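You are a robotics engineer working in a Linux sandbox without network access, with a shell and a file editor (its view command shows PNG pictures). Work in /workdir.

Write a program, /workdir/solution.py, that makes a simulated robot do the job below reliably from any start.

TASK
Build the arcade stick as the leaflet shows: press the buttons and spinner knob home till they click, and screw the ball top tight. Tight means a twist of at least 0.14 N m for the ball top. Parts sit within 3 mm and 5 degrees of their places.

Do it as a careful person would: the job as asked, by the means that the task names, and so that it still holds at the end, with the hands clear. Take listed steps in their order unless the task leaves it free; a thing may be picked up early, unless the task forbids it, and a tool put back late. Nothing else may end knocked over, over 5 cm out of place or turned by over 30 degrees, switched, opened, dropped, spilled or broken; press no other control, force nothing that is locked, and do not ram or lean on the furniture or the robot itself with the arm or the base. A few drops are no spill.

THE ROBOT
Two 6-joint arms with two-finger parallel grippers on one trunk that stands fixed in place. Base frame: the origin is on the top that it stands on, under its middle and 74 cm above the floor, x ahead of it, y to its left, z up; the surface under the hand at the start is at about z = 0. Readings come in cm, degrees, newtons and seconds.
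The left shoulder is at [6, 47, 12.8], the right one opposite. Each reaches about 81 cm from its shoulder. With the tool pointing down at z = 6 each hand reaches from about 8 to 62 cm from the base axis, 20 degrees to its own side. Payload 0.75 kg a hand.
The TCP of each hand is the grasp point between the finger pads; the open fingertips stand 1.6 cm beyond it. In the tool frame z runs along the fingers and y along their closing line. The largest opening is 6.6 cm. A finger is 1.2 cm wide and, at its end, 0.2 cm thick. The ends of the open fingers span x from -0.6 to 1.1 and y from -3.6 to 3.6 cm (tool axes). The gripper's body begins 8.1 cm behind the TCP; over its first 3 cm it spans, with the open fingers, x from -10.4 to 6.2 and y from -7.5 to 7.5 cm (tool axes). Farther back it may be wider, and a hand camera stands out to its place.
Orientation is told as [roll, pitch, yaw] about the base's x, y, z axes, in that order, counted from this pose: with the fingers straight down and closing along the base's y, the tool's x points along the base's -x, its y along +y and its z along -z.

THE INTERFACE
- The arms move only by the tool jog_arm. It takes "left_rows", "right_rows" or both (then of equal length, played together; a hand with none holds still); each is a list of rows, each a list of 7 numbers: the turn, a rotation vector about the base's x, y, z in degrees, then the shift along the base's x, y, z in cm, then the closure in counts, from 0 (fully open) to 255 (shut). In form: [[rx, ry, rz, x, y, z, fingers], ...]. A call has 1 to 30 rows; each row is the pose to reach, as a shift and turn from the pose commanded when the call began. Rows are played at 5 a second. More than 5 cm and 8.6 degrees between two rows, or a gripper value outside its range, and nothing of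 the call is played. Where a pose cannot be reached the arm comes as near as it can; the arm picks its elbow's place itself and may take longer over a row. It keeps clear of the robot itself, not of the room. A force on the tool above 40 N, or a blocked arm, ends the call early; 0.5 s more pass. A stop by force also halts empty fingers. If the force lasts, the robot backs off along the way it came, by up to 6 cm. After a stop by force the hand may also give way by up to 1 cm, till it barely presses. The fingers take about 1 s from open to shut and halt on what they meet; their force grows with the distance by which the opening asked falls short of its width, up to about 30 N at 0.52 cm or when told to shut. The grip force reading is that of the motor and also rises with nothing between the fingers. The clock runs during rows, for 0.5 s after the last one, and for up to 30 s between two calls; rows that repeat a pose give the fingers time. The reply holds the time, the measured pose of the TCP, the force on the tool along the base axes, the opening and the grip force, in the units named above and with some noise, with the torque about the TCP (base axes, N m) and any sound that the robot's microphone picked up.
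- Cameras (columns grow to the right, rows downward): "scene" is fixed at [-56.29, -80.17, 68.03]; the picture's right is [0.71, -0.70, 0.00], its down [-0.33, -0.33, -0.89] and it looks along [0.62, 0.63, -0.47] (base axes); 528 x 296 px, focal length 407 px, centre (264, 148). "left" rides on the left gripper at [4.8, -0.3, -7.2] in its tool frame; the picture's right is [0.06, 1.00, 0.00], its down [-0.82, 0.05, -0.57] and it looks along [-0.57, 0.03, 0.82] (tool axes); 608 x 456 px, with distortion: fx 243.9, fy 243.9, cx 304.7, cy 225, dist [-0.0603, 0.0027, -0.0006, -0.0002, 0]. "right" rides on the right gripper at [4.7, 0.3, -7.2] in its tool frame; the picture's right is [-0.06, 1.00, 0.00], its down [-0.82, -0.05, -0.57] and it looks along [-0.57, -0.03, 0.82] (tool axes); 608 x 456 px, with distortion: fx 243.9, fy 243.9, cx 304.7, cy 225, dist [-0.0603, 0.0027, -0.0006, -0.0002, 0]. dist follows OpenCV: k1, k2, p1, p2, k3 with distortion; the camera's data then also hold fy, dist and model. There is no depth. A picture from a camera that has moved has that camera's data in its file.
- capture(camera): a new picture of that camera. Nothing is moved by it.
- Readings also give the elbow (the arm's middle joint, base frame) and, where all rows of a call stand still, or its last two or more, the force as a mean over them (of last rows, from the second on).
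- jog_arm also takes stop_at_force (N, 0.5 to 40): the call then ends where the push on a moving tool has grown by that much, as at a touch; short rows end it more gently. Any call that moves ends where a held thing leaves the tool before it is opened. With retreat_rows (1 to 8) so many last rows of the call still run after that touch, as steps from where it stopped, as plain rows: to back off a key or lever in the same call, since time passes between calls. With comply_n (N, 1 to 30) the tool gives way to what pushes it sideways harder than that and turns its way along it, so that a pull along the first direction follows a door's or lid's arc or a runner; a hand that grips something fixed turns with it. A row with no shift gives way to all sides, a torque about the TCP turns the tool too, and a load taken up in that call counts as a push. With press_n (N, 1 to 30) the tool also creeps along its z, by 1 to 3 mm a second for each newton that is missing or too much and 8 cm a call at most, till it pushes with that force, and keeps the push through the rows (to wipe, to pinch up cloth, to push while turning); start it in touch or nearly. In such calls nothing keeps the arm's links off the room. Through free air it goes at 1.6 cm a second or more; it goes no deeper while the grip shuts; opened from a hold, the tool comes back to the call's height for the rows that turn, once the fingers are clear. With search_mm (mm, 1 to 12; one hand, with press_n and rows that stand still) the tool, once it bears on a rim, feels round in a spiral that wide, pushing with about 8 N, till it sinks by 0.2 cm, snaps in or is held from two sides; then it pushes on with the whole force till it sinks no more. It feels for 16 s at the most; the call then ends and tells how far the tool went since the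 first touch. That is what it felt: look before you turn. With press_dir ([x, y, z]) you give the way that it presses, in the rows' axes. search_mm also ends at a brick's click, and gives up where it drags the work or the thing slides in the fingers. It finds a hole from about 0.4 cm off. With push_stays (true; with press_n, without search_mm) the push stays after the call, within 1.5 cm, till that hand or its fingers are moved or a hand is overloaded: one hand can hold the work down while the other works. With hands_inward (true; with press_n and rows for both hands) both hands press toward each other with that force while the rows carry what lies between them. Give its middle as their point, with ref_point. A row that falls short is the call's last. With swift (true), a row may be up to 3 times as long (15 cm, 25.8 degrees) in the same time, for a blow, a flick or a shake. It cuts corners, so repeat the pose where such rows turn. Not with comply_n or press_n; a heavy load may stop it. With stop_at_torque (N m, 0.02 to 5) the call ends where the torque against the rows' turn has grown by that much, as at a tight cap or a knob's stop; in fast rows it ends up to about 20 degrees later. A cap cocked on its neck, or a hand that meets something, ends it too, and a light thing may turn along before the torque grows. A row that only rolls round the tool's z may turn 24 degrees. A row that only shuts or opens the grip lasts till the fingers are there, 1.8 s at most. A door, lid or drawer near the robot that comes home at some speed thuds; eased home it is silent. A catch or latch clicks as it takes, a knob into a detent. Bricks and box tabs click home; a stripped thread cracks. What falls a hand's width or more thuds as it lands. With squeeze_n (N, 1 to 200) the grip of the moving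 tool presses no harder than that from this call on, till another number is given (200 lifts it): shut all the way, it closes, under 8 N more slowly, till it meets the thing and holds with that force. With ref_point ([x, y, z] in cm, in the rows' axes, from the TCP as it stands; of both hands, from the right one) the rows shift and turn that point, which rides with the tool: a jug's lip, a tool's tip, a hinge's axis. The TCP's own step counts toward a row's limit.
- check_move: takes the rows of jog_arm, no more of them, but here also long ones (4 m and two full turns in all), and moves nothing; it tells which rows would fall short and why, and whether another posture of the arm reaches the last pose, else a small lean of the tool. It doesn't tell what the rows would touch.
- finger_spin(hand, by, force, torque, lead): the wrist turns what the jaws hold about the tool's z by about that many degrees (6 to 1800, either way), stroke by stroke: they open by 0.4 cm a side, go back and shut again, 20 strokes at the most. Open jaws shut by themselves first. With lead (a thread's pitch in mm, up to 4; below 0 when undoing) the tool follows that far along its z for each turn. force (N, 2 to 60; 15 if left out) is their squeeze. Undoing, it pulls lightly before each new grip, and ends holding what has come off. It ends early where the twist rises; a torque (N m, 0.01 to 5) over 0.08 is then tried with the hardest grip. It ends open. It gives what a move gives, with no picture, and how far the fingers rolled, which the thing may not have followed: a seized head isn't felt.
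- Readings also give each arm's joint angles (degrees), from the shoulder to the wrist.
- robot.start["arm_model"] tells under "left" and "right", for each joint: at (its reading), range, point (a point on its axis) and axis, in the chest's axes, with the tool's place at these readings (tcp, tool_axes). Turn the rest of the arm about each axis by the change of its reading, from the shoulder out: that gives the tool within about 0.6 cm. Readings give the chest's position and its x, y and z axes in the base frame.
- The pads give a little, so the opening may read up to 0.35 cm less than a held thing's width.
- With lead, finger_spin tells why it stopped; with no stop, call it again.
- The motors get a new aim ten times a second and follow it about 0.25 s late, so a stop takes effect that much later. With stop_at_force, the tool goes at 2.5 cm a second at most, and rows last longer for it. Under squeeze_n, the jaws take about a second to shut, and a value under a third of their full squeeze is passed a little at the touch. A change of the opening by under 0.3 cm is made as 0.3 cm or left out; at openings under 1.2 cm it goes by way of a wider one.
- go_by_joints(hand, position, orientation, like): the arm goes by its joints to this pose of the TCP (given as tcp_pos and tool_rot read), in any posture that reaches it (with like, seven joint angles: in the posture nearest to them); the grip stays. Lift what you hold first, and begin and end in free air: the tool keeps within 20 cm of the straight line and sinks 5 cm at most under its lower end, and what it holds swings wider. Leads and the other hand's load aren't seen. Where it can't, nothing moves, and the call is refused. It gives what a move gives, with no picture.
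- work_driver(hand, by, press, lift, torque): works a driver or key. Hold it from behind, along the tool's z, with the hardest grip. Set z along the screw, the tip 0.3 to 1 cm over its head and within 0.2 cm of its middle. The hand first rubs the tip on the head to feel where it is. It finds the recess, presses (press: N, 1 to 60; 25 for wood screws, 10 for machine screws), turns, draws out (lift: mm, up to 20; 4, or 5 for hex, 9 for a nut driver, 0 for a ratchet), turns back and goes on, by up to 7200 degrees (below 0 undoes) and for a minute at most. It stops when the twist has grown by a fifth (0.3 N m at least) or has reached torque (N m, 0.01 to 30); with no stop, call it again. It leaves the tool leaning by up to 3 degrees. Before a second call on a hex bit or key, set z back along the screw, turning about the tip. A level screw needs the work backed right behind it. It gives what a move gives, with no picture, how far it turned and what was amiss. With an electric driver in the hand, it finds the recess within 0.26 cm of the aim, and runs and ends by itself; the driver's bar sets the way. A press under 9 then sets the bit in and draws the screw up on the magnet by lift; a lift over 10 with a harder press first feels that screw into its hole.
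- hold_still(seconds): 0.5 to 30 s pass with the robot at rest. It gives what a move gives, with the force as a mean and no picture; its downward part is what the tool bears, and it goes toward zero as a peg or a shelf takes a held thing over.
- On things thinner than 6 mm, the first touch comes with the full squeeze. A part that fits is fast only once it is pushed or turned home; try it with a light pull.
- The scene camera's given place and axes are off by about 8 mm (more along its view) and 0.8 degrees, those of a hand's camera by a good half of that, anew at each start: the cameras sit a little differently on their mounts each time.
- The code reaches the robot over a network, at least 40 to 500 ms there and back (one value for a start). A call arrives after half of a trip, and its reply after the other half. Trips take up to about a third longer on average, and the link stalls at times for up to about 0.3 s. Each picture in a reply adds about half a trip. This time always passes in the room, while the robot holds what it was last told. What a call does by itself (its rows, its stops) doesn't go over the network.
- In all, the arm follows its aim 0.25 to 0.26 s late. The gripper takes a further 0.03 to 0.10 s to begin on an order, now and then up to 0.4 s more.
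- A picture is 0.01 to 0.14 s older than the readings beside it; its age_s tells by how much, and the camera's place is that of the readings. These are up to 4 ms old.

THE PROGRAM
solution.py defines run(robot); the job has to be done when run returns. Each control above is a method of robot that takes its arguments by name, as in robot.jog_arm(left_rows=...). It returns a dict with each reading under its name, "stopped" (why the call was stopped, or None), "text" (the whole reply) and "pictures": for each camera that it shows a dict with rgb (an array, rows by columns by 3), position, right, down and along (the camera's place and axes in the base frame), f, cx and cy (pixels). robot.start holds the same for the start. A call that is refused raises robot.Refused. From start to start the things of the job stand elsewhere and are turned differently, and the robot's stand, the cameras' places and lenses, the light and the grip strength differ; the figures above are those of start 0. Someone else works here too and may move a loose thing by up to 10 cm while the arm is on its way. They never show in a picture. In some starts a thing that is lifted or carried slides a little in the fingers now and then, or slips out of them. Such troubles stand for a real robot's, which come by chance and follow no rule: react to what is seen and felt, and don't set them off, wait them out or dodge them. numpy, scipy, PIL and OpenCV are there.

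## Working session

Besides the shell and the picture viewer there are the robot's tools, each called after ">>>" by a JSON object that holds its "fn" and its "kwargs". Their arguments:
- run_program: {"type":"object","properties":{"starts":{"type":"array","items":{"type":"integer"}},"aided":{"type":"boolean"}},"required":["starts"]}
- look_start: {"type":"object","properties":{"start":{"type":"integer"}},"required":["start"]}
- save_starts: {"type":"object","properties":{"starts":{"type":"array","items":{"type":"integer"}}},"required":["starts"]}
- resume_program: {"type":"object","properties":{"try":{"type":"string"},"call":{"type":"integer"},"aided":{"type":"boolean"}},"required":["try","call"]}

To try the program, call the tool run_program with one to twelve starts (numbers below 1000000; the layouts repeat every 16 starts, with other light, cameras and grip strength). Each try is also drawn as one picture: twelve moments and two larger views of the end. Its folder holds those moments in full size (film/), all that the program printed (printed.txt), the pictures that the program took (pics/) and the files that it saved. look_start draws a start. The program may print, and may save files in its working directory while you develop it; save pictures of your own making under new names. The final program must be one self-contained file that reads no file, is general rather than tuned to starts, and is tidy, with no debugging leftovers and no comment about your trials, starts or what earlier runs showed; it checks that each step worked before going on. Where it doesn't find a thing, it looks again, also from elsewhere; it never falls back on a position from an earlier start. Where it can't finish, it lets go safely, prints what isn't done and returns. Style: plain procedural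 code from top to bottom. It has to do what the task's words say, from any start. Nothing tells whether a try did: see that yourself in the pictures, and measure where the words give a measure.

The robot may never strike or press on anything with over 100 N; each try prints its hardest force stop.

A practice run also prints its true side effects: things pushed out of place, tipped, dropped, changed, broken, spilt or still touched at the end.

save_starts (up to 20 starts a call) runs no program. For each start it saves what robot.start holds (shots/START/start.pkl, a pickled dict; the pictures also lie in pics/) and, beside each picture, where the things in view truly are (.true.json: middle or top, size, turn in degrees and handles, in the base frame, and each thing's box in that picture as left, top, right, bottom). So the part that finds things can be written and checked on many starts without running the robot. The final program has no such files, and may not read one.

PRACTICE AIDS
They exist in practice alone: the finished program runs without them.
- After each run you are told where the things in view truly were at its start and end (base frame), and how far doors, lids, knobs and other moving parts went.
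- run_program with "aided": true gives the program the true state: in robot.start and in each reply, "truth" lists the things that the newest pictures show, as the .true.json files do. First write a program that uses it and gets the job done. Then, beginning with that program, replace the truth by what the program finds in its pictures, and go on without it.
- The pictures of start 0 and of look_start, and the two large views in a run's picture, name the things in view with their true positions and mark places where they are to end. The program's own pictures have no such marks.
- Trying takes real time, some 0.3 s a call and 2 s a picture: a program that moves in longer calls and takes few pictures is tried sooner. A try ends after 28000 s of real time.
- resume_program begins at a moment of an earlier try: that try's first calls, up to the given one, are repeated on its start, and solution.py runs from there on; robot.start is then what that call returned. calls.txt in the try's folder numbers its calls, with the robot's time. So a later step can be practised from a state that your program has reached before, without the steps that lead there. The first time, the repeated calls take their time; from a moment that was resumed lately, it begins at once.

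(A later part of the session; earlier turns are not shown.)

```bash
cd /workdir; cat dev/src/00_head.py dev/src/01_parts.py dev/src/10_geometry.py
```

```text
"""Builds the arcade stick as its leaflet shows. Lengths are in cm, angles in radians."""
import cv2
import numpy as np
from scipy import ndimage
from scipy.spatial.transform import Rotation

HANDS = ('left', 'right')
UP = np.array([0.0, 0.0, 1.0])
DOWN = np.diag([-1.0, 1.0, -1.0])
DEG = np.pi / 180

# The filter's state holds for each arm: joint offsets (6), sag (3), a shift (3), the camera mount's error (6)
# and an error that belongs to the present posture (6); then the case's x, y and yaw.
SLOT = {'left': slice(0, 24), 'right': slice(24, 48), 'case': slice(48, 51)}
ARM_SD = ([1 * DEG] * 3 + [3 * DEG] * 3 + [0.5 * DEG] * 3 + [0.2, 0.2, 0.4] + [0.35 * DEG] * 3 + [0.6] * 3
          + [0.08 * DEG] * 3 + [0.04] * 3)
STIFFNESS = np.array([43, 265, 227, 10, 37, 10.0])

PANEL_Z = 5.5
COLUMNS = (-0.8, 2.8, 6.5, 10.2)
HOLES = {**{('near', k): (u, v) for k, (u, v) in enumerate(zip(COLUMNS, (-3.7, -2.3, -2.3, -2.9)))},
         **{('far', k): (u, v) for k, (u, v) in enumerate(zip(COLUMNS, (0.2, 1.6, 1.6, 1.0)))},
         **{('back', k): (u, 7.0) for k, u in enumerate(COLUMNS)}}
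STICK, SPINNER = (-9.8, -1.2), (-10.5, 6.6)

# The leaflet's steps in their order: the part, its colour and its place.
STEPS = (('large', 'red', ('far', 0)), ('large', 'yellow', ('far', 1)),
         ('large', 'green', ('near', 0)), ('large', 'blue', ('near', 1)),
         ('large', 'blue', ('far', 2)), ('large', 'green', ('far', 3)),
         ('large', 'yellow', ('near', 2)), ('large', 'red', ('near', 3)),
         ('small', 'white', ('back', 0)), ('small', 'orange', ('back', 1)),
         ('small', 'orange', ('back', 2)), ('small', 'white', ('back', 3)),
         ('knob', 'grey', 'knob'), ('sleeve', 'red', 'sleeve'), ('washer', 'red', 'washer'), ('ball', 'red', 'ball'))
# Where the left hand looks round from, mirrored for the right: bearing, radius, height, roll and tilt.
SURVEY = ((25, 18, 27, 0, 0), (20, 33, 29, 0, 10), (-15, 42, 29, 0, 10), (-40, 30, 29, 0, 55), (-45, 46, 29, 0, 15),
          (-60, 44, 29, 70, 0), (-65, 44, 29, -70, 0), (-95, 30, 27, 0, 0), (-65, 20, 27, 0, 0), (-25, 26, 27, 0, 0))

S = {}


STRIPES = ((-6.755, 3.52, (1, 0, 0.4)), (-7.775, 2.05, (1, 0.7, -0.2)), (-8.778, 0.61, (-0.3, 1, 0.8)))
LETTER_EDGES = (((5.52, -8.6), (5.52, -6.9), (-1, 0), 6), ((13.32, -8.6), (13.32, -6.9), (1, 0), 6),
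                ((5.7, -6.715), (6.1, -6.715), (0, 1), 3), ((6.95, -8.87), (7.4, -8.87), (0, -1), 3))
FINGER_EDGES = (((1.31, 1.13, -0.57), (0.92, 0.25, 1.43), (1, 1, 0), 14),
                ((0.64, 0.0, 1.59), (0.15, 0.0, 1.6), (0, -1, 1), 6),
                ((-0.18, 0.02, 1.37), (-1.63, 0.42, -2.54), (-1, -1, 0), 14))
FINGER_SHADOW = (((-0.1, 0, 1.6), (0.9, 0, 1.6), (0.9, 0.2, 1.6), (1.65, 1.9, -2.3), (2.2, 1.6, -3.4), (2.3, 5.5, -3.6),
                  (0, 9, -6.5), (-3.4, 0.7, -7)),)


# Each part is a body of revolution: convex pieces, each a list of (radius, height over the part's foot).
SHAPES = {
    'large': (((1.42, 0), (1.46, 0.1), (1.45, 1.6)), ((1.665, 1.62), (1.665, 1.72), (1.55, 1.96)),
              ((1.25, 2.0), (1.25, 2.25), (1.06, 2.38), (0.5, 2.5))),
    'small': (((1.12, 0), (1.17, 0.1), (1.15, 1.6)), ((1.365, 1.62), (1.365, 1.75), (1.25, 1.96)),
              ((0.96, 2.0), (0.96, 2.25), (0.78, 2.39), (0.4, 2.5))),
    'knob': (((1.54, 0), (1.62, 0.1), (1.62, 1.62), (1.49, 1.8)),),
    'sleeve': (((0.64, 0), (0.64, 2.55)),),
    'washer': (((1.88, 0), (1.87, 0.19)),),
    'ball': (tuple((1.72 * np.sin(a), 1.55 - 1.72 * np.cos(a)) for a in np.linspace(0.45, 3.05, 19)),)}
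SHAPES.update({kind + ' top': SHAPES[kind][1:] for kind in ('large', 'small')})
COLOURS = {'red': (1, 0.2, 0.18), 'orange': (1, 0.5, 0.1), 'yellow': (1, 0.8, 0.12), 'green': (0.2, 1, 0.35),
           'blue': (0.2, 0.42, 1), 'white': (1, 1, 1), 'grey': (1, 1, 1)}


HUES = {'red': (0, 6), 'orange': (22, 6), 'yellow': (45, 5), 'green': (131, 14), 'blue': (218, 12)}
TOP_RIMS = {'small': (1.35, 1.72), 'knob': (1.52, 1.78)}
PEG_Z = 2.0
CLOSE = 12
TIGHT = 0.25

# How a part is held: the height on its axis that the pads take, how far beyond the TCP that lies,
# and the opening to take it, to let it go and as it reads while it is held.
GRIPS = {'large': dict(height=1.75, depth=1.15, take=4.8, leave=3.9, width=3.15),
         'small': dict(height=1.75, depth=1.15, take=4.2, leave=3.3, width=2.55),
         'knob': dict(height=1.1, depth=1.1, take=4.8, leave=3.9, width=3.08),
         'sleeve': dict(height=1.7, depth=1.1, take=3.0, leave=2.2, width=1.22),
         'washer': dict(height=0.1, depth=1.0, take=5.4, leave=4.6, width=3.65),
         'ball': dict(height=1.55, depth=0.75, take=5.0, leave=4.4, width=3.3)}

# Heights of a part's foot over the panel: where it meets its seat, where it has entered,
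# where the fingers let it go and where it is home.
SEATS = {'large': dict(mouth=0, entered=-0.6, free=-1.15, home=-1.62),
         'small': dict(mouth=0, entered=-0.6, free=-1.15, home=-1.62),
         'knob': dict(mouth=1.5, entered=1.3, free=0.9, home=0.4),
         'sleeve': dict(mouth=3.6, entered=3.1, free=0.7, home=0.1),
         'washer': dict(mouth=3.6, entered=2.2, free=0.9, home=0.1),
         'ball': dict(mouth=3.6, entered=3.35, free=3.0, home=2.75)}

LEAFLET_LEAN = 60 * DEG
# The leaflet's print in rough: a shade and the corners of its patch, to the right of the middle and up the page.
LEAFLET_PRINT = ((0.2, (-16, 4.2, -14, 9.1, -4.2, 6.5, -6.2, 1.7)), (0.2, (4.7, 1.7, 15.5, 1.7, 15.5, 8.3, 4.7, 8.3)),
                 (0.2, (-19.7, 21.3, -17.8, 25, -10.6, 23, -12, 19.3)), (0.6, (-19.5, 28, 0.4, 28, 0.4, 30, -19.5, 30)),
                 (0.55, (-10, 18.8, 19.6, 18.8, 19.6, 24.5, -10, 24.5)), (0.7, (-18, 10.5, 20, 10.5, 20, 15, -18, 15)))
# ---------------------------------------------------------------- geometry

def unit(v):
    v = np.asarray(v, float)
    return v / (np.linalg.norm(v, axis=-1, keepdims=True) + 1e-12)


def norm(v):
    return float(np.linalg.norm(v))


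def wrap(angle):
    return (angle + np.pi) % (2 * np.pi) - np.pi


def turn(rotvec):
    return cv2.Rodrigues(np.asarray(rotvec, float))[0]


def rotvec(R):
    return Rotation.from_matrix(R).as_rotvec()


def spin(angle):
    return turn([0, 0, angle])


def swing(a, b):
    """The least rotation that takes direction a to direction b."""
    a, b = unit(a), unit(b)
    axis = np.cross(a, b)
    if norm(axis) < 1e-9 and a @ b < 0:
        return turn(np.pi * unit(np.cross(a, [0.6, 0.8, 0.01])))
    return turn(unit(axis) * np.arctan2(norm(axis), a @ b))


def angle_between(a, b):
    return float(np.arccos(np.clip(unit(a) @ unit(b), -1, 1)))


def frame(R=None, p=(0, 0, 0)):
    T = np.eye(4)
    if R is not None:
        T[:3, :3] = R
    T[:3, 3] = p
    return T


def inverse(T):
    return frame(T[:3, :3].T, -T[:3, :3].T @ T[:3, 3])


def apply(T, points):
    return np.asarray(points, float) @ T[:3, :3].T + T[:3, 3]


def offset(x):
    return frame(turn(x[:3]), x[3:])


def offset_of(T):
    return np.r_[rotvec(T[:3, :3]), T[:3, 3]]


def spread_in(T, doubts):
    """The covariance of the pose T, whose errors are independent turns and shifts in the frame that T is given in."""
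    back = T[:3, :3].T
    A = np.block([[back, np.zeros((3, 3))], [back @ np.cross(np.eye(3), T[:3, 3]).T, back]])
    return A @ np.diag(np.square(doubts)) @ A.T


def shifted(T, step):
    return frame(T[:3, :3], T[:3, 3] + np.asarray(step, float))


def raised(T, height):
    return shifted(T, [0, 0, height])


def ring(radius, z, count):
    a = np.arange(count) * 2 * np.pi / count
    return np.c_[radius * np.cos(a), radius * np.sin(a), np.full(count, float(z))]


# ---------------------------------------------------------------- arm model

def joint_axes(hand, T):
    """Axes of the six joints and points on them, for the tool pose T."""
    shoulder = S['shoulder'][hand]
    upper, fore, palm = S['links']
    wrist = T[:3, 3] - palm * T[:3, 2]
    reach = wrist - shoulder
    span = min(norm(reach), upper + fore - 1e-3)
    side = unit(np.cross(UP, reach))
    lift = np.arccos(np.clip((upper ** 2 + span ** 2 - fore ** 2) / (2 * upper * span), -1, 1))
    elbow = shoulder + upper * turn(-side * lift) @ unit(reach)
    forearm = unit(wrist - elbow)
    axes = np.array([UP, side, side, forearm, unit(np.cross(forearm, T[:3, 2])), T[:3, 2]])
    return axes, np.array([shoulder, shoulder, elbow, wrist, wrist, wrist])


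def true_of(hand, read, x=None):
    """Where the tool truly is when its pose reads as `read`."""
    x = (S['x'] if x is None else x)[SLOT[hand]]
    axes, points = joint_axes(hand, read)
    errors = x[:6].copy()
    for k, joint in enumerate((1, 2, 4)):
        lever = np.cross(read[:3, 3] - points[joint], -UP) @ axes[joint]
        errors[joint] += x[6 + k] * lever / 50
    T = read
    for axis, point, error in zip(axes[::-1], points[::-1], errors[::-1]):
        R = turn(axis * error)
        T = frame(R, point - R @ point) @ T
    return shifted(T, x[9:12]) @ offset(x[18:24])


def read_of(hand, T):
    """The reading at which the tool truly is at T."""
    read = T
    for _ in range(4):
        got = true_of(hand, read)
        read = frame(T[:3, :3] @ got[:3, :3].T @ read[:3, :3], read[:3, 3] + T[:3, 3] - got[:3, 3])
    return read


def mount(hand, x=None):
    """The hand camera's pose in the tool frame."""
    x = (S['x'] if x is None else x)[SLOT[hand]]
    nominal = S['mount'][hand]
    return frame(turn(x[12:15]) @ nominal[:3, :3], nominal[:3, 3] + x[15:18])


def case_pose(x=None):
    """The middle of the panel's face: x to the player's right, y away from the player."""
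    x = (S['x'] if x is None else x)[SLOT['case']]
    return frame(spin(x[2]), [x[0], x[1], PANEL_Z])


def seat_pose(place, height):
    """The pose of a part that stands on the axis of its place, with its foot so high over the panel."""
    return case_pose() @ frame(None, [*HOLES.get(place, SPINNER if place == 'knob' else STICK), height])


def read_pose(hand):
    reply = S['reply']
    R = Rotation.from_euler('xyz', reply[hand + '_tool_rot'], degrees=True).as_matrix() @ DOWN
    return frame(R, reply[hand + '_tcp_pos'])


def tool_pose(hand):
    return true_of(hand, read_pose(hand))


def picture_pose(picture):
    u, _, vt = np.linalg.svd(np.array([picture['right'], picture['down'], picture['along']]).T)
    return frame(u @ vt, picture['position'])


def set_up(robot):
    S.clear()
    S.update(robot=robot, reply=robot.start, x=np.zeros(51), P=np.diag(np.square(ARM_SD * 2 + [0, 0, 0])),
             shoulder={}, mount={}, last_seen={}, grip={}, held={}, fitted={}, parts=[],
             leaflet=None, board=None, heard='', busy='right')
    S['table colour'] = {hand: np.full(3, 140.0) for hand in HANDS}
    for hand in HANDS:
        model = robot.start['arm_model'][hand]
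        points = np.array(model['point'])
        S['shoulder'][hand] = points[1] + robot.start['chest position']
        S['links'] = norm(points[3] - points[1]), norm(points[5] - points[3]), norm(model['tcp'] - points[5])
        S['mount'][hand] = inverse(read_pose(hand)) @ picture_pose(robot.start['pictures'][hand])
        S['last_seen'][hand] = read_pose(hand)
        S['grip'][hand] = 0
        S['held'][hand] = None


# ---------------------------------------------------------------- self-calibration (a Kalman filter)

def slopes(predict, x):
    """How the pose given by predict(x) changes with each element of x."""
    back = inverse(predict(x))
    H = np.zeros((6, len(x)))
    for k in np.flatnonzero(np.diag(S['P']) > 0):
        D = back @ predict(x + 1e-5 * (np.arange(len(x)) == k))
        H[:, k] = np.r_[D[2, 1], D[0, 2], D[1, 0], D[:3, 3]] / 1e-5
    return H


def pose_spread(predict):
    H = slopes(predict, S['x'])
    return H @ S['P'] @ H.T + np.diag(np.square([3e-4] * 3 + [0.01] * 3))


def learn(predict, seen, before, after):
    """Takes in that a pose, expected with covariance `before`, was seen with covariance `after`."""
    x = S['x']
    for _ in range(3):
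        H = slopes(predict, x)
        spread = H @ S['P'] @ H.T + np.diag(np.square([3e-4] * 3 + [0.01] * 3))
        gain = S['P'] @ H.T @ np.linalg.inv(spread)
        x = S['x'] + gain @ (offset_of(inverse(predict(x)) @ seen) + H @ (x - S['x']))
    information = np.linalg.inv(after) - np.linalg.inv(before)
    P = S['P'] - gain @ (spread - np.linalg.inv(np.linalg.inv(spread) + information)) @ gain.T
    S['x'], S['P'] = x, (P + P.T) / 2


def forget_local_error(hand, read):
    """The part of the error that belongs to one posture fades as the hand moves on."""
    step = offset_of(inverse(S['last_seen'][hand]) @ read)
    keep = 0.9 * np.exp(-norm(step[3:]) / 15 - norm(step[:3]))
    S['last_seen'][hand] = read
    local = np.arange(51)[SLOT[hand]][18:]
    S['x'][local] *= keep
    S['P'][local] *= keep
    S['P'][:, local] *= keep
    S['P'][local, local] += (1 - keep ** 2) * np.square(ARM_SD[18:])


def doubt_case(shift, angle):
    where = np.arange(51)[SLOT['case']]
    S['P'][where, where] += np.square([shift, shift, angle])




def place_case(where):
    S['x'][SLOT['case']] = where
    S['P'][SLOT['case']] = S['P'][:, SLOT['case']] = 0
    doubt_case(3, 0.1)
```

```bash
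cd /workdir; cat dev/src/28_plan.py dev/src/30_motion.py
```

```text
# ---------------------------------------------------------------- planning round the obstacles

def gripper_points(opening):
    """Balls that fill the gripper, as x, y, z in the tool frame and radius; those of the fingertips have none."""
    balls = []
    for back in (0, 0.4, 0.9, 1.6, 2.5, 3.6, 5, 6.5, 8):
        for x in np.linspace(-0.4 * back, 0.9 + 0.17 * back, 3):
            balls += [(x, side * (opening / 2 + 0.25 + 0.42 * back), 1.6 - back, 0.08 * back) for side in (-1, 1)]
    for x in np.linspace(-9.9, 5.7, 7):
        for y in np.linspace(-7, 7, 7):
            if abs(y) < 3 or abs(x) < 5:
                balls += [(x, y, z, 1.5) for z in (-9, -12)]
    return np.array(balls + [(5.5, y, -7.2, 2.2) for y in (-1.5, 1.5)] + [(0, 0, z, 5.5) for z in (-16, -20)])


def box_gap(T, points, half_length, half_width, top):
    x, y, z = np.moveaxis(apply(inverse(T), points), -1, 0)
    return np.max([np.abs(x) - half_length, np.abs(y) - half_width, z - top], 0)


def gaps(poses, balls, level, parts):
    """For each tool pose, its distance from each obstacle. The fingertips may come close to the level worked on."""
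    points = np.einsum('nij,kj->nki', poses[:, :3, :3], balls[:, :3]) + poses[:, None, :3, 3]
    tips = 1.2 * (balls[:, 3] < 0.1)
    solids = [points[..., 2] + tips * (level == 0), 71 - points[..., 0],
              box_gap(case_pose(), points, 16.3, 10.3, 0) + tips * (level == PANEL_Z)]
    if S['board'] is not None:
        solids.append(box_gap(S['board'], points, 9.5, 2.7, 1.2 if level == PEG_Z else 2.4) + tips * (level == PEG_Z))
    if S['leaflet'] is not None:
        x, y, z = np.moveaxis(apply(inverse(S['leaflet']), points), -1, 0)
        solids.append(np.max([z * np.cos(LEAFLET_LEAN) - x * np.sin(LEAFLET_LEAN), np.abs(y) - 21, z - 27], 0) - 0.5)
    columns = posts() + [(-1, 0, 3, 70)] + [(*S['shoulder'][hand][:2], 5, 17) for hand in HANDS]
    columns += [(*seat_pose('knob', 0)[:2, 3], 0.4, PANEL_Z + 1.5), (*seat_pose('ball', 0)[:2, 3], 0.5, PANEL_Z + 3.6)]
    for place, part in S['fitted'].items():
        home = seat_pose(place, SEATS[part['kind']]['home'])
        columns += [(*home[:2, 3], *np.max(piece, 0) + [0, home[2, 3]]) for piece in SHAPES[part['kind']][-2:]]
    for part in parts:
        radius = np.vstack(SHAPES[part['kind']])[:, 0].max() + (0.2 if part['pose'][2, 2] > 0.9 else 0.8)
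        columns.append((*middle_of(part)[:2], radius, 2 * middle_of(part)[2] - part['level'] + 0.2))
    low, high = points.min((0, 1)), points.max((0, 1))
    for x, y, radius, top in columns:
        if low[2] < top + 8 and np.all(np.abs(np.clip([x, y], low[:2], high[:2]) - [x, y]) < radius + 8):
            solids.append(np.maximum(np.hypot(points[..., 0] - x, points[..., 1] - y) - radius, points[..., 2] - top))
    return np.min(np.array(solids) - balls[:, 3], -1).T


def others(without=None):
    """The loose parts that are surely there."""
    return [part for part in S['parts'] if part is not without and part['votes'] > (0 if part['colour'] in HUES else 0.3)]


def room_at(points, level, parts):
    """How far it is sideways from points on a level to the nearest obstacle."""
    poses = np.array([frame(None, [x, y, 0]) for x, y in points[:, :2]])
    return np.delete(gaps(poses, np.zeros((1, 4)), None, parts), [0, 2] if level else [0], 1).min(1)


def strain(hand, poses):
    """For each tool pose, a cost that grows towards the limits of the arm and is endless beyond them."""
    upper, fore, palm = S['links']
    fingers = poses[:, :3, 2]
    reach = poses[:, :3, 3] - palm * fingers - S['shoulder'][hand]
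    span = np.linalg.norm(reach, axis=1)
    slope = np.arcsin(reach[:, 2] / span) - np.arccos(np.clip((fore ** 2 + span ** 2 - upper ** 2) / (2 * fore * span), -1, 1))
    outward = unit(reach * [1, 1, 0])
    forearm = outward * np.cos(slope)[:, None] + UP * np.sin(slope)[:, None]
    pitch = np.arccos(np.sum(forearm * fingers, 1))
    hinge = unit(np.cross(forearm, fingers))
    twist = np.arccos(np.clip(np.sum(hinge * np.cross(UP, outward), 1), -1, 1))
    roll = np.arccos(np.clip(np.sum(hinge * poses[:, :3, 1], 1), -1, 1))
    cost = np.maximum(span - 53, 0) ** 2 / 14 + np.maximum(20 - span, 0) ** 2 / 30 + 0.25 * roll ** 2 + twist ** 2
    ok = (span < 59.3) & (span > 13) & (pitch > 14 * DEG) & (pitch < 119 * DEG) & (roll < 150 * DEG) & (twist < 75 * DEG)
    return np.where(ok, cost, np.inf)


def best_pose(hand, poses, opening, level, without=None):
    """Of some tool poses, the cost of the best and that pose. Each is come down upon from 5 cm above."""
    poses = np.array(poses)
    cost = np.maximum(strain(hand, poses), strain(hand, poses + frame(None, 5 * UP) - np.eye(4)))
    able = np.isfinite(cost)
    if able.any():
        gap = gaps(poses[able], gripper_points(opening), level, others(without))
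        cost[able] += np.where(gap.min(1) < 0.1, np.inf, 3 * np.sum(np.maximum(1.1 - gap, 0) ** 2, 1))
    return cost.min(), poses[cost.argmin()]


def holding_pose(part, R):
    """The tool's pose, with the axes R, for holding a part."""
    grip = GRIPS[part['kind']]
    T = frame(R, apply(part['pose'], [0, 0, grip['height']]) - R @ [0.25, 0, grip['depth']])
    lowest = apply(T, [[0, 0, 1.6], [0.9, 0, 1.6]])[:, 2].min()
    floor = 0 if part['level'] == PEG_Z else part['level']
    return raised(T, max(floor + (-0.05 if part['kind'] == 'washer' else 0.15) - lowest, 0))


def lean_of(part):
    return angle_between(part['pose'][:3, 2], UP)


def best_hold(hand, part, tilt, opening, without, yaws=np.arange(0, 360, 10) * DEG):
    poses = [holding_pose(part, attitude(yaw, tilt)) for yaw in yaws]
    return best_pose(hand, poses, GRIPS[part['kind']][opening], part['level'], without)


def free_spots(part):
    """Places on the table and on the panel where a part may be set down, as x, y, level and room."""
    table = grid_of(np.arange(8, 50, 2.0), np.arange(-42, 43, 2.0), 0).reshape(-1, 3)
    panel = apply(case_pose(), grid_of(np.arange(-13, 13.1, 1.3), np.arange(-7.6, 7.7, 1.9), 0).reshape(-1, 3))
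    holes = np.array([seat_pose(place, 0)[:3, 3] for place in HOLES])
    panel = panel[np.linalg.norm(panel[:, None] - holes, axis=-1).min(1) > 3.6]
    spots = [np.c_[points[:, :2], np.full(len(points), level), room_at(points, level, others(part))]
             for points, level in ((table, 0), (panel, PANEL_Z))]
    return np.vstack([spots[0][spots[0][:, 3] > 3.5], spots[1][spots[1][:, 3] > 2.2]])


def set_at(part, spot, axis=UP):
    return dict(part, level=spot[2], pose=resting(part['kind'], spot[:3], axis, spot[2]))


def plan_carry(part, place):
    """How to bring an upright part to its place, or to a spot from which a hand can.

    Returns the hand, its pose for taking, its pose for putting, and the spot, which is None for the place itself.
    """
    goal = dict(part, level=PANEL_Z, pose=seat_pose(place, SEATS[part['kind']]['free']))
    ways = [(hand, tilt) for hand in HANDS for tilt in np.array([0, 7, 14, 22, 30, 40, -12, -24]) * DEG]
    takes = {way: best_hold(way[0], part, way[1], 'take', part) for way in ways}
    puts = {way: best_hold(way[0], goal, way[1], 'leave', part) for way in ways}
    take_cost = {way: takes[way][0] + (way[1] / (30 * DEG)) ** 2 for way in ways}
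    put_cost = {way: puts[way][0] + (way[1] / ((1 if place == 'ball' else 15) * DEG)) ** 2 for way in ways}
    way = min(ways, key=lambda way: take_cost[way] + put_cost[way])
    best = take_cost[way] + put_cost[way], (way[0], takes[way][1], puts[way][1], None)
    penalty = 50 if part['kind'] == 'washer' else 2
    if best[0] > min(take_cost.values()) + min(put_cost.values()) + penalty:
        firsts, seconds = (sorted(ways, key=cost.get)[:4] for cost in (take_cost, put_cost))
        shoulders = np.array([S['shoulder'][ways[0][0]][:2] for ways in (firsts, seconds)])
        spots = free_spots(part)
        radii = np.linalg.norm(spots[:, None, :2] - shoulders, axis=-1)
        order = np.sum(np.maximum(np.abs(radii - 42) - 9, 0) ** 2, 1) / 14 - 0.2 * np.minimum(spots[:, 3], 6)
        for spot in spots[np.argsort(order + 0.1 * spots[:, 2])[:12]]:
            holds = {way: best_hold(way[0], set_at(part, spot), way[1], 'take', part, np.arange(0, 360, 20) * DEG)
                     for way in set(firsts + seconds)}
            way = min(firsts, key=lambda way: take_cost[way] + holds[way][0])
            cost = (take_cost[way] + holds[way][0] + min(holds[way][0] + put_cost[way] for way in seconds)
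                    + penalty + 0.1 * spot[2] + 0.2 * max(6 - spot[3], 0))
            if cost < best[0]:
                best = cost, (way[0], takes[way][1], holds[way][1], spot)
    S['cost'] = best[0]
    return best[1] if np.isfinite(best[0]) else None


# ---------------------------------------------------------------- moving

def call(control, **arguments):
    S['reply'] = getattr(S['robot'], control)(**arguments)
    S['heard'] += ' '.join(line for line in S['reply']['text'].split('\n') if 'heard' in line)
    return S['reply']


def play(hand, reads, **options):
    """Moves through poses, given as they should read. Tells whether the arm went all the way."""
    reads = [read_pose(hand)] + list(reads)
    for first in range(1, len(reads), 30):
        start = reads[first - 1]
        rows = [[*map(float, rotvec(T[:3, :3] @ start[:3, :3].T) / DEG), *map(float, T[:3, 3] - start[:3, 3]),
                 S['grip'][hand]] for T in reads[first:first + 30]]
        if call('jog_arm', **{hand + '_rows': rows}, **options)['stopped']:
            return False
    return True


def stay(hand, rows, **options):
    return play(hand, [read_pose(hand)] * rows, **options)


def line(a, b, step):
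    """Poses on the straight way from a to b."""
    rotation, shift = rotvec(b[:3, :3] @ a[:3, :3].T), b[:3, 3] - a[:3, 3]
    count = int(max(norm(shift) / step, norm(rotation) / (6 * DEG))) + 1
    return [frame(turn(rotation * k) @ a[:3, :3], a[:3, 3] + shift * k) for k in np.arange(1, count + 1) / count]


def nudge(hand, shift, rotation=(0, 0, 0), step=0.6, **options):
    read = read_pose(hand)
    return play(hand, line(read, frame(turn(rotation) @ read[:3, :3], read[:3, 3] + shift), step), **options)


def lower(hand, T, heights):
    """Comes down on the pose T in steps, which keeps the joints' friction on one side."""
    for height in heights:
        now = tool_pose(hand)
        shift, rotation = T[:3, 3] + height * UP - now[:3, 3], rotvec(T[:3, :3] @ now[:3, :3].T)
        shift[2] = min(shift[2], -0.08)
        if not nudge(hand, shift, rotation * (norm(rotation) > 0.7 * DEG)):
            return False
    return True


def rise(hand, height):
    goal = tool_pose(hand)[2, 3] + height
    for _ in range(4):
        missing = goal - tool_pose(hand)[2, 3]
        if missing < 0.5:
            break
        nudge(hand, (missing + 0.5) * UP)


def push_way(hand):
    """The way to press in so that the soft joints give a force straight down."""
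    T = read_pose(hand)
    axes, points = joint_axes(hand, T)
    J = np.cross(axes, T[:3, 3] + 1.6 * T[:3, 2] - points)
    return [*map(float, unit(unit(J.T @ (J @ -UP / STIFFNESS)) - 0.5 * UP))]


def want_opening(hand, opening):
    S['grip'][hand] = int(np.clip(round((6.6 - opening) * 38.4), 0, 255))


def set_grip(hand, opening):
    want_opening(hand, opening)
    return stay(hand, 6)


def look(hand):
    return make_view(hand, S['robot'].capture(camera=hand)['pictures'][hand])


def bearing(hand, point):
    reach = np.asarray(point)[:2] - S['shoulder'][hand][:2]
    return np.arctan2(reach[1], reach[0])


def attitude(yaw, tilt=0.0):
    """The tool's axes with its camera behind it as seen along yaw, the fingers pointing ahead by tilt."""
    return spin(yaw) @ turn([0, -tilt, 0]) @ DOWN


def polar(hand, T):
    """A pose as seen from the shoulder: bearing, radius, height, roll of the wrist and lean of the tool."""
    azimuth = bearing(hand, T[:3, 3])
    R = spin(-azimuth) @ T[:3, :3]
    lean = swing(-UP, R[:, 2])
    upright = lean.T @ R @ DOWN
    return np.r_[azimuth, norm((T[:3, 3] - S['shoulder'][hand])[:2]), T[2, 3],
                 np.arctan2(upright[1, 0], upright[0, 0]), rotvec(lean)[:2]]


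def pose_at(hand, q):
    place = S['shoulder'][hand] * [1, 1, 0] + [q[1] * np.cos(q[0]), q[1] * np.sin(q[0]), q[2]]
    return frame(spin(q[0]) @ turn([q[4], q[5], 0]) @ spin(q[3]) @ DOWN, place)


def arc(hand, corners):
    """Poses on the way round the shoulder through some polar poses, with a short rest at each."""
    poses = []
    for a, b in zip(corners, corners[1:]):
        d = np.abs(b - a)
        count = int(np.ceil(max(norm([d[0] * max(a[1], b[1]), d[1], d[2]]) / 3.2,
                                (abs(b[0] + b[3] - a[0] - a[3]) + norm(d[4:]) + 0.5 * d[0]) / (7 * DEG))))
        poses += [pose_at(hand, a + (b - a) * min(k / count, 1)) for k in range(1, count + 2) if count]
    return poses


def route(hand, goal):
    """The lowest way to a pose that keeps the gripper and what it holds clear of everything."""
    balls = gripper_points(max(S['reply'][hand + '_opening'], 6.6 - S['grip'][hand] / 38.4))
    if S['held'][hand]:
        balls = np.vstack([balls, [*apply(S['held'][hand]['grip'], [0, 0, 1.2]), 1.9]])
    first, last = polar(hand, tool_pose(hand)), polar(hand, goal)
    best = (np.inf, None)
    for radius in (99, 44, 32):
        for height in np.arange(min(first[2], last[2]), 31, 2) if min(first[2], last[2]) < 31 else [31]:
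            ends = [np.r_[q[:2], max(q[2], height), q[3:]] for q in (first, last)]
            inner = [np.r_[q[0], min(q[1], radius), q[2:]] for q in ends]
            cruise = np.array(arc(hand, [ends[0], *inner, ends[1]]) or [goal])
            gap = gaps(cruise, balls, None, others()).min()
            cost = 4 * max(2.5 - gap, 0) ** 2 + 0.1 * height + 0.02 * len(cruise) + 20 * np.isinf(strain(hand, cruise)).mean()
            if cost < best[0]:
                best = cost, [first, ends[0], *inner, ends[1], last]
            if gap > 2.5:
                break
    return arc(hand, best[1]) or [goal]


def travel(hand, goal):
    """Brings a hand to a pose in free air, after the other hand has made room. Tells whether it got there."""
    if S['busy'] != hand:
        park(S['busy'])
    S['busy'] = hand
    if not play(hand, [read_of(hand, T) for T in route(hand, goal)]):
        return False
    return norm(tool_pose(hand)[:3, 3] - goal[:3, 3]) < 3


def park(hand):
    return travel(hand, pose_at(hand, [0, 30, 24, 0, 0, 0]))
```

```bash
cd /workdir; cat dev/src/40_look.py dev/src/50_work.py
```

```text
# ---------------------------------------------------------------- looking round

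def tour(round_number):
    """Pictures from above all of the table. Each round takes them from slightly other places."""
    views = []
    aside, down = ((0, 0), (-12, 0), (10, 0))[round_number % 3]
    for hand, side in zip(HANDS, (1, -1)):
        want_opening(hand, 6.6)
        for azimuth, radius, height, roll, tilt in SURVEY:
            travel(hand, pose_at(hand, [side * (azimuth + aside) * DEG, radius, height, side * roll * DEG, 0, -tilt * DEG]))
            views.append(look(hand))
    return views


def calibrate(views):
    """Finds the case in a tour's pictures and learns the arms' errors from it. Tells whether it was found."""
    for hand in HANDS:
        for view in [view for view in views if view['hand'] == hand][:4]:
            see_fingers(view)
    central = sorted(views, key=lambda view: norm(on_level(view, np.array([304, 100]), PANEL_Z)[:2] - [30, 0]))
    for view in central[:10]:
        match, where = find_case(view)
        if match > 0.55:
            place_case(where)
            if see_case(view):
                break
    else:
        return False
    waiting = [other for other in central if other is not view]
    for _ in range(2):
        for view in list(waiting):
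            forget_local_error(view['hand'], view['read'])
            if see_case(view):
                waiting = [other for other in waiting if other is not view]
    for hand in HANDS:
        forget_local_error(hand, frame())
    return True


def survey(round_number):
    """Finds the case, the leaflet, the loose parts and the peg board anew. Tells whether the case was found."""
    views = tour(round_number)
    if not calibrate(views):
        return False
    match, leaflet = find_leaflet([view for k, view in enumerate(views) if k % len(SURVEY) in (3, 4)])
    if match > 0.5:
        S['leaflet'] = leaflet
    S['parts'] = []
    for view in views:
        note_parts(view, (0, PANEL_Z) if round_number else (0,))
    washers = [part for part in S['parts'] if part['kind'] == 'washer' and part['level'] == PEG_Z]
    if washers and S['board'] is None:
        S['board'] = find_board(views, max(washers, key=lambda part: part['match'])['pose'])
    return True


def keep_case_in_sight(view):
    """Checks the case's place with a picture, allowing for its having slid a little."""
    if see_case(view):
        return True
    before = S['P'].copy()
    doubt_case(0.7, 2 * DEG)
    if see_case(view):
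        return True
    S['P'] = before
    return False


def choose(kind, colour, place):
    """The loose part that is most likely the one asked for."""
    def doubt(part):
        return (part['kind'] != kind) - min(part['votes'], 0.6) + 0.002 * norm(middle_of(part) - seat_pose(place, 0)[:3, 3])
    return min((part for part in S['parts'] if alike(part['colour'], colour)
                and (part['kind'] == kind or part['scale'] < CLOSE)), key=doubt, default=None)


def look_near(hand, point, colour):
    """Looks from higher up round a point at which a part went missing, until one of its colour turns up."""
    known = [part for part in S['parts'] if alike(part['colour'], colour) and part['votes'] > 0.2]
    want_opening(hand, 6.6)
    radius = norm(point[:2] - S['shoulder'][hand][:2])
    for back, roll in ((6, 0), (2, 60), (2, -60), (14, 0)):
        travel(hand, pose_at(hand, [bearing(hand, point), np.clip(radius - back, 18, 48), 20, roll * DEG, 0, 0]))
        view = look(hand)
        see_case(view)
        note_parts(view, (0, PANEL_Z))
        if any(alike(part['colour'], colour) and part['votes'] > 0.2 and all(apart(part, old) > 2 for old in known)
               for part in S['parts']):
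            return


# ---------------------------------------------------------------- taking and putting down

def is_holding(hand):
    part = S['held'][hand]
    return part is not None and S['reply'][hand + '_opening'] > 0.5 * GRIPS[part['kind']]['width']


def held_pose(hand):
    return tool_pose(hand) @ S['held'][hand]['grip']


def as_seated(part):
    """A button shows only its top once it is in its hole."""
    return dict(part, kind=part['kind'] + ' top') if part['kind'] in ('large', 'small') else part


def see_held(hand, sunk=False):
    """Measures how the held part sits in the fingers. Returns the picture with the part masked, or None."""
    part, view = S['held'][hand], look(hand)
    whole = np.full_like(view['free'], 255)
    to_camera = inverse(mount(hand))
    shape, guess = (as_seated(part), part['grip']) if sunk else (part, part['guess'])
    fits = []
    for doubts in ((0.02, 0.03, 0.02, 0.15, 0.1, 0.1), (0.05, 0.25, 0.05, 0.3, 0.15, 0.4)):
        T, _, share = fit_part(view, to_camera @ guess, spread_in(shifted(guess, [0, 0, -1]), doubts), shape, whole)
        fits.append((share, T))
    share, T = fits[fits[1][0] > fits[0][0] + 0.12]
    S['shares'] = fits[0][0], fits[1][0]
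    if share < 0.45 or not is_holding(hand):
        return None
    part['grip'] = mount(hand) @ T
    if T is fits[1][1]:
        part['guess'] = part['grip']
    for _, pixels in hulls_of(view, T, part['kind']):
        paint(view['free'], pixels, 0)
    return view


def pick_up(hand, part, T):
    """Takes a part with the tool's axes as in T, after a close look. Tells whether it is in the hand."""
    kind, place = part['kind'], middle_of(part)
    want_opening(hand, GRIPS[kind]['take'])
    if not travel(hand, raised(T, 5)):
        return False
    view = look(hand)
    see_case(view)
    note_parts(view, {0, PANEL_Z if part['level'] == PANEL_Z else 0})
    seen = min((other for other in S['parts'] if alike(other['colour'], part['colour']) and other['time'] == view['time']),
               key=lambda other: apart(other, part), default=None)
    if seen is None or apart(seen, part) > 11:
        S['parts'] = [other for other in S['parts'] if apart(other, part) > 1 or not alike(other['colour'], part['colour'])]
        look_near(hand, place, part['colour'])
        return False
    if (seen['kind'] != kind or apart(seen, part) > 2
            or angle_between(seen['pose'][:3, 2], part['pose'][:3, 2]) > 20 * DEG):
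        return False
    T = holding_pose(seen, T[:3, :3])
    if not lower(hand, T, (3, 1.6, 0.7, 0.3, 0)):
        rise(hand, 4)
        return False
    set_grip(hand, 0)
    if abs(S['reply'][hand + '_opening'] - GRIPS[kind]['width']) > 0.4:
        set_grip(hand, GRIPS[kind]['take'])
        rise(hand, 4)
        return False
    grip = inverse(tool_pose(hand)) @ seen['pose']
    grip[1, 3] -= apply(grip, [0, 0, GRIPS[kind]['height']])[1]
    forget(seen)
    S['held'][hand] = dict(seen, grip=grip, guess=grip)
    rise(hand, 3)
    return is_holding(hand)


def let_go(hand, opening, level):
    """Opens the fingers and notes the part as loose where it is."""
    part = dict(S['held'][hand], pose=held_pose(hand), level=level, votes=1.0, scale=6)
    set_grip(hand, opening)
    S['held'][hand] = None
    S['parts'].append(part)
    return part


def set_down(hand, R, spot):
    """Puts the held part on a free spot."""
    part = S['held'][hand]

    def aim():
        turned = R @ part['grip'][:3, :3]
        return frame(R, resting(part['kind'], spot[:3], turned[:, 2], spot[2])[:3, 3] - R @ part['grip'][:3, 3])
    if not travel(hand, raised(aim(), 3.5)):
        return
    view = see_held(hand)
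    if view:
        see_case(view)
    if is_holding(hand):
        lower(hand, aim(), (2, 1, 0.5, 0.2, -0.1))
        let_go(hand, GRIPS[part['kind']]['take'], spot[2])
        rise(hand, 4)


# ---------------------------------------------------------------- fitting

def height_and_miss(pose, place):
    """How high a part's foot is over the panel, and how far it is off the axis of its place."""
    away = pose[:3, 3] - seat_pose(place, 0)[:3, 3]
    return away[2], norm(away[:2])


def enter(hand, place, R):
    """Sets the held part into or onto its seat. Tells whether it went in straight."""
    part = S['held'][hand]
    seat = SEATS[part['kind']]

    def aim():
        upright = swing(R @ part['grip'][:3, 2], UP) @ R
        return frame(upright, seat_pose(place, seat['mouth'])[:3, 3] - upright @ part['grip'][:3, 3])

    def watch(sunk=False):
        view = see_held(hand, sunk)
        return view is not None and keep_case_in_sight(view)
    if not (travel(hand, raised(aim(), 3)) and watch() and lower(hand, aim(), (1.8, 1.0)) and watch()
            and lower(hand, aim(), (0.6, 0.35, 0.25))):
        return False
    if part['kind'] == 'washer':
        lower(hand, aim(), (-0.5, -1.3, -2.1, -2.7))
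    else:
        stay(hand, 3, press_n=4, search_mm=3)
        doubt_case(0.1, 0.3 * DEG)
    if not watch(sunk=True):
        return False
    height, miss = height_and_miss(held_pose(hand), place)
    S['entered'] = height, miss, angle_between(held_pose(hand)[:3, 2], UP) / DEG
    if height > seat['entered'] or miss > 0.4:
        return False
    if part['kind'] == 'sleeve':
        lower(hand, aim(), np.arange(height - seat['mouth'] - 0.5, -2.8, -0.5))
    return True


def see_seated(hand, part, place):
    """Looks at a part that was let go at its place. Returns its foot's height, or None if it is not there."""
    view = look(hand)
    seat = SEATS[part['kind']]
    whole = view['free'].copy()
    guess = seat_pose(place, (seat['home'] + seat['free']) / 2)
    for _, pixels in hulls_of(view, inverse(camera_pose(view)) @ guess, part['kind']):
        paint(view['free'], pixels, 0)
    keep_case_in_sight(view)
    guess, camera = seat_pose(place, (seat['home'] + seat['free']) / 2), camera_pose(view)
    spread = np.diag(np.square([0.03, 0.03, 0.001, 0.04, 0.04, 0.3]))
    T, _, share = fit_part(view, inverse(camera) @ guess, spread, as_seated(part), whole)
    height, miss = height_and_miss(camera @ T, place)
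    S['seated'] = height - seat['home'], miss, share
    return height if share > 0.5 and miss < 0.3 else None


def press_home(hand, part, place, R):
    """Presses a button or the knob with the shut fingertips until it clicks. Tells whether it did."""
    set_grip(hand, 0)
    top = seat_pose(place, SEATS[part['kind']]['free'] + SHAPES[part['kind']][-1][-1][1])[:3, 3]
    lower(hand, frame(R, top - R @ [0.45, 0, 1.6]), (1.6, 0.8, 0.3, 0))
    way = push_way(hand)
    for force in (8, 14, 20, 25, 30, 30):
        if 'snap' in S['heard']:
            break
        stay(hand, 7, press_n=force, press_dir=way)
    stay(hand, 6, press_n=1, press_dir=way)
    doubt_case(0.15, 0.4 * DEG)
    rise(hand, 3)
    set_grip(hand, 4.8)
    return 'snap' in S['heard']


def screw_tight(hand):
    """Screws the held ball top down until the twist shows that it is tight."""
    for _ in range(5):
        reply = call('finger_spin', hand=hand, by=720, force=15, torque=TIGHT, lead=1.0)
        if 'torque asked' in (reply['stopped'] or ''):
            return True
    return False


def install(hand, place, R):
    """Fits the held part. Tells whether it is home."""
    part = S['held'][hand]
    kind = part['kind']
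    S['heard'] = ''
    for _ in range(3):
        if enter(hand, place, R):
            break
        if not is_holding(hand):
            return False
        rise(hand, 2.5)
    else:
        return False
    tight = kind == 'ball' and screw_tight(hand)
    loose = let_go(hand, GRIPS[kind]['leave'], PANEL_Z)
    rise(hand, 3.5)
    if see_seated(hand, part, place) is None:
        return False
    if kind in ('large', 'small', 'knob'):
        if not press_home(hand, part, place, R):
            return False
        see_seated(hand, part, place)
    elif kind == 'ball' and not tight:
        return False
    forget(loose)
    S['fitted'][place] = part
    return True


def free_hand(hand):
    """Puts down what the hand still holds, or looks for what it has lost."""
    part = S['held'][hand]
    if part and is_holding(hand):
        spots = free_spots(part)
        tilt = np.arcsin(-tool_pose(hand)[2, 0])
        spots = spots[np.argsort(np.linalg.norm(spots[:, :2] - tool_pose(hand)[:2, 3], axis=1) + 3 * spots[:, 2]
                                 - 4 * np.minimum(spots[:, 3], 7))]
        for spot in spots:
            cost, T = best_hold(hand, set_at(part, spot), tilt, 'take', None)
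            if cost < 3:
                set_down(hand, T[:3, :3], spot)
                break
    if S['held'][hand] and not is_holding(hand):
        S['held'][hand] = None
        look_near(hand, tool_pose(hand)[:3, 3], part['colour'])


def do_step(kind, colour, place):
    """Fetches and fits one part, trying anew from wherever things stand after a setback."""
    surveys = 0
    for _ in range(14):
        part = choose(kind, colour, place)
        plan = part and plan_carry(part, place)
        if not plan:
            surveys += 1
            if surveys > 3:
                return False
            survey(surveys)
            continue
        hand, take, put, spot = plan
        if pick_up(hand, dict(part, kind=kind), take):
            if spot is not None:
                set_down(hand, put[:3, :3], spot)
            elif install(hand, place, put[:3, :3]):
                return True
        free_hand(hand)
    return False


def run(robot):
    set_up(robot)
    for hand in HANDS:
        azimuth, radius, height, *turns = polar(hand, read_pose(hand))
        play(hand, line(read_pose(hand), pose_at(hand, [azimuth, min(radius, 40), max(height, 27), *turns]), 3))
    steps = list(STEPS)
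    if survey(0) or survey(1):
        while steps and do_step(*steps[0]):
            steps.pop(0)
    park(S['busy'])
    for kind, colour, place in steps:
        print('Not done:', colour, kind, 'at', place)
```

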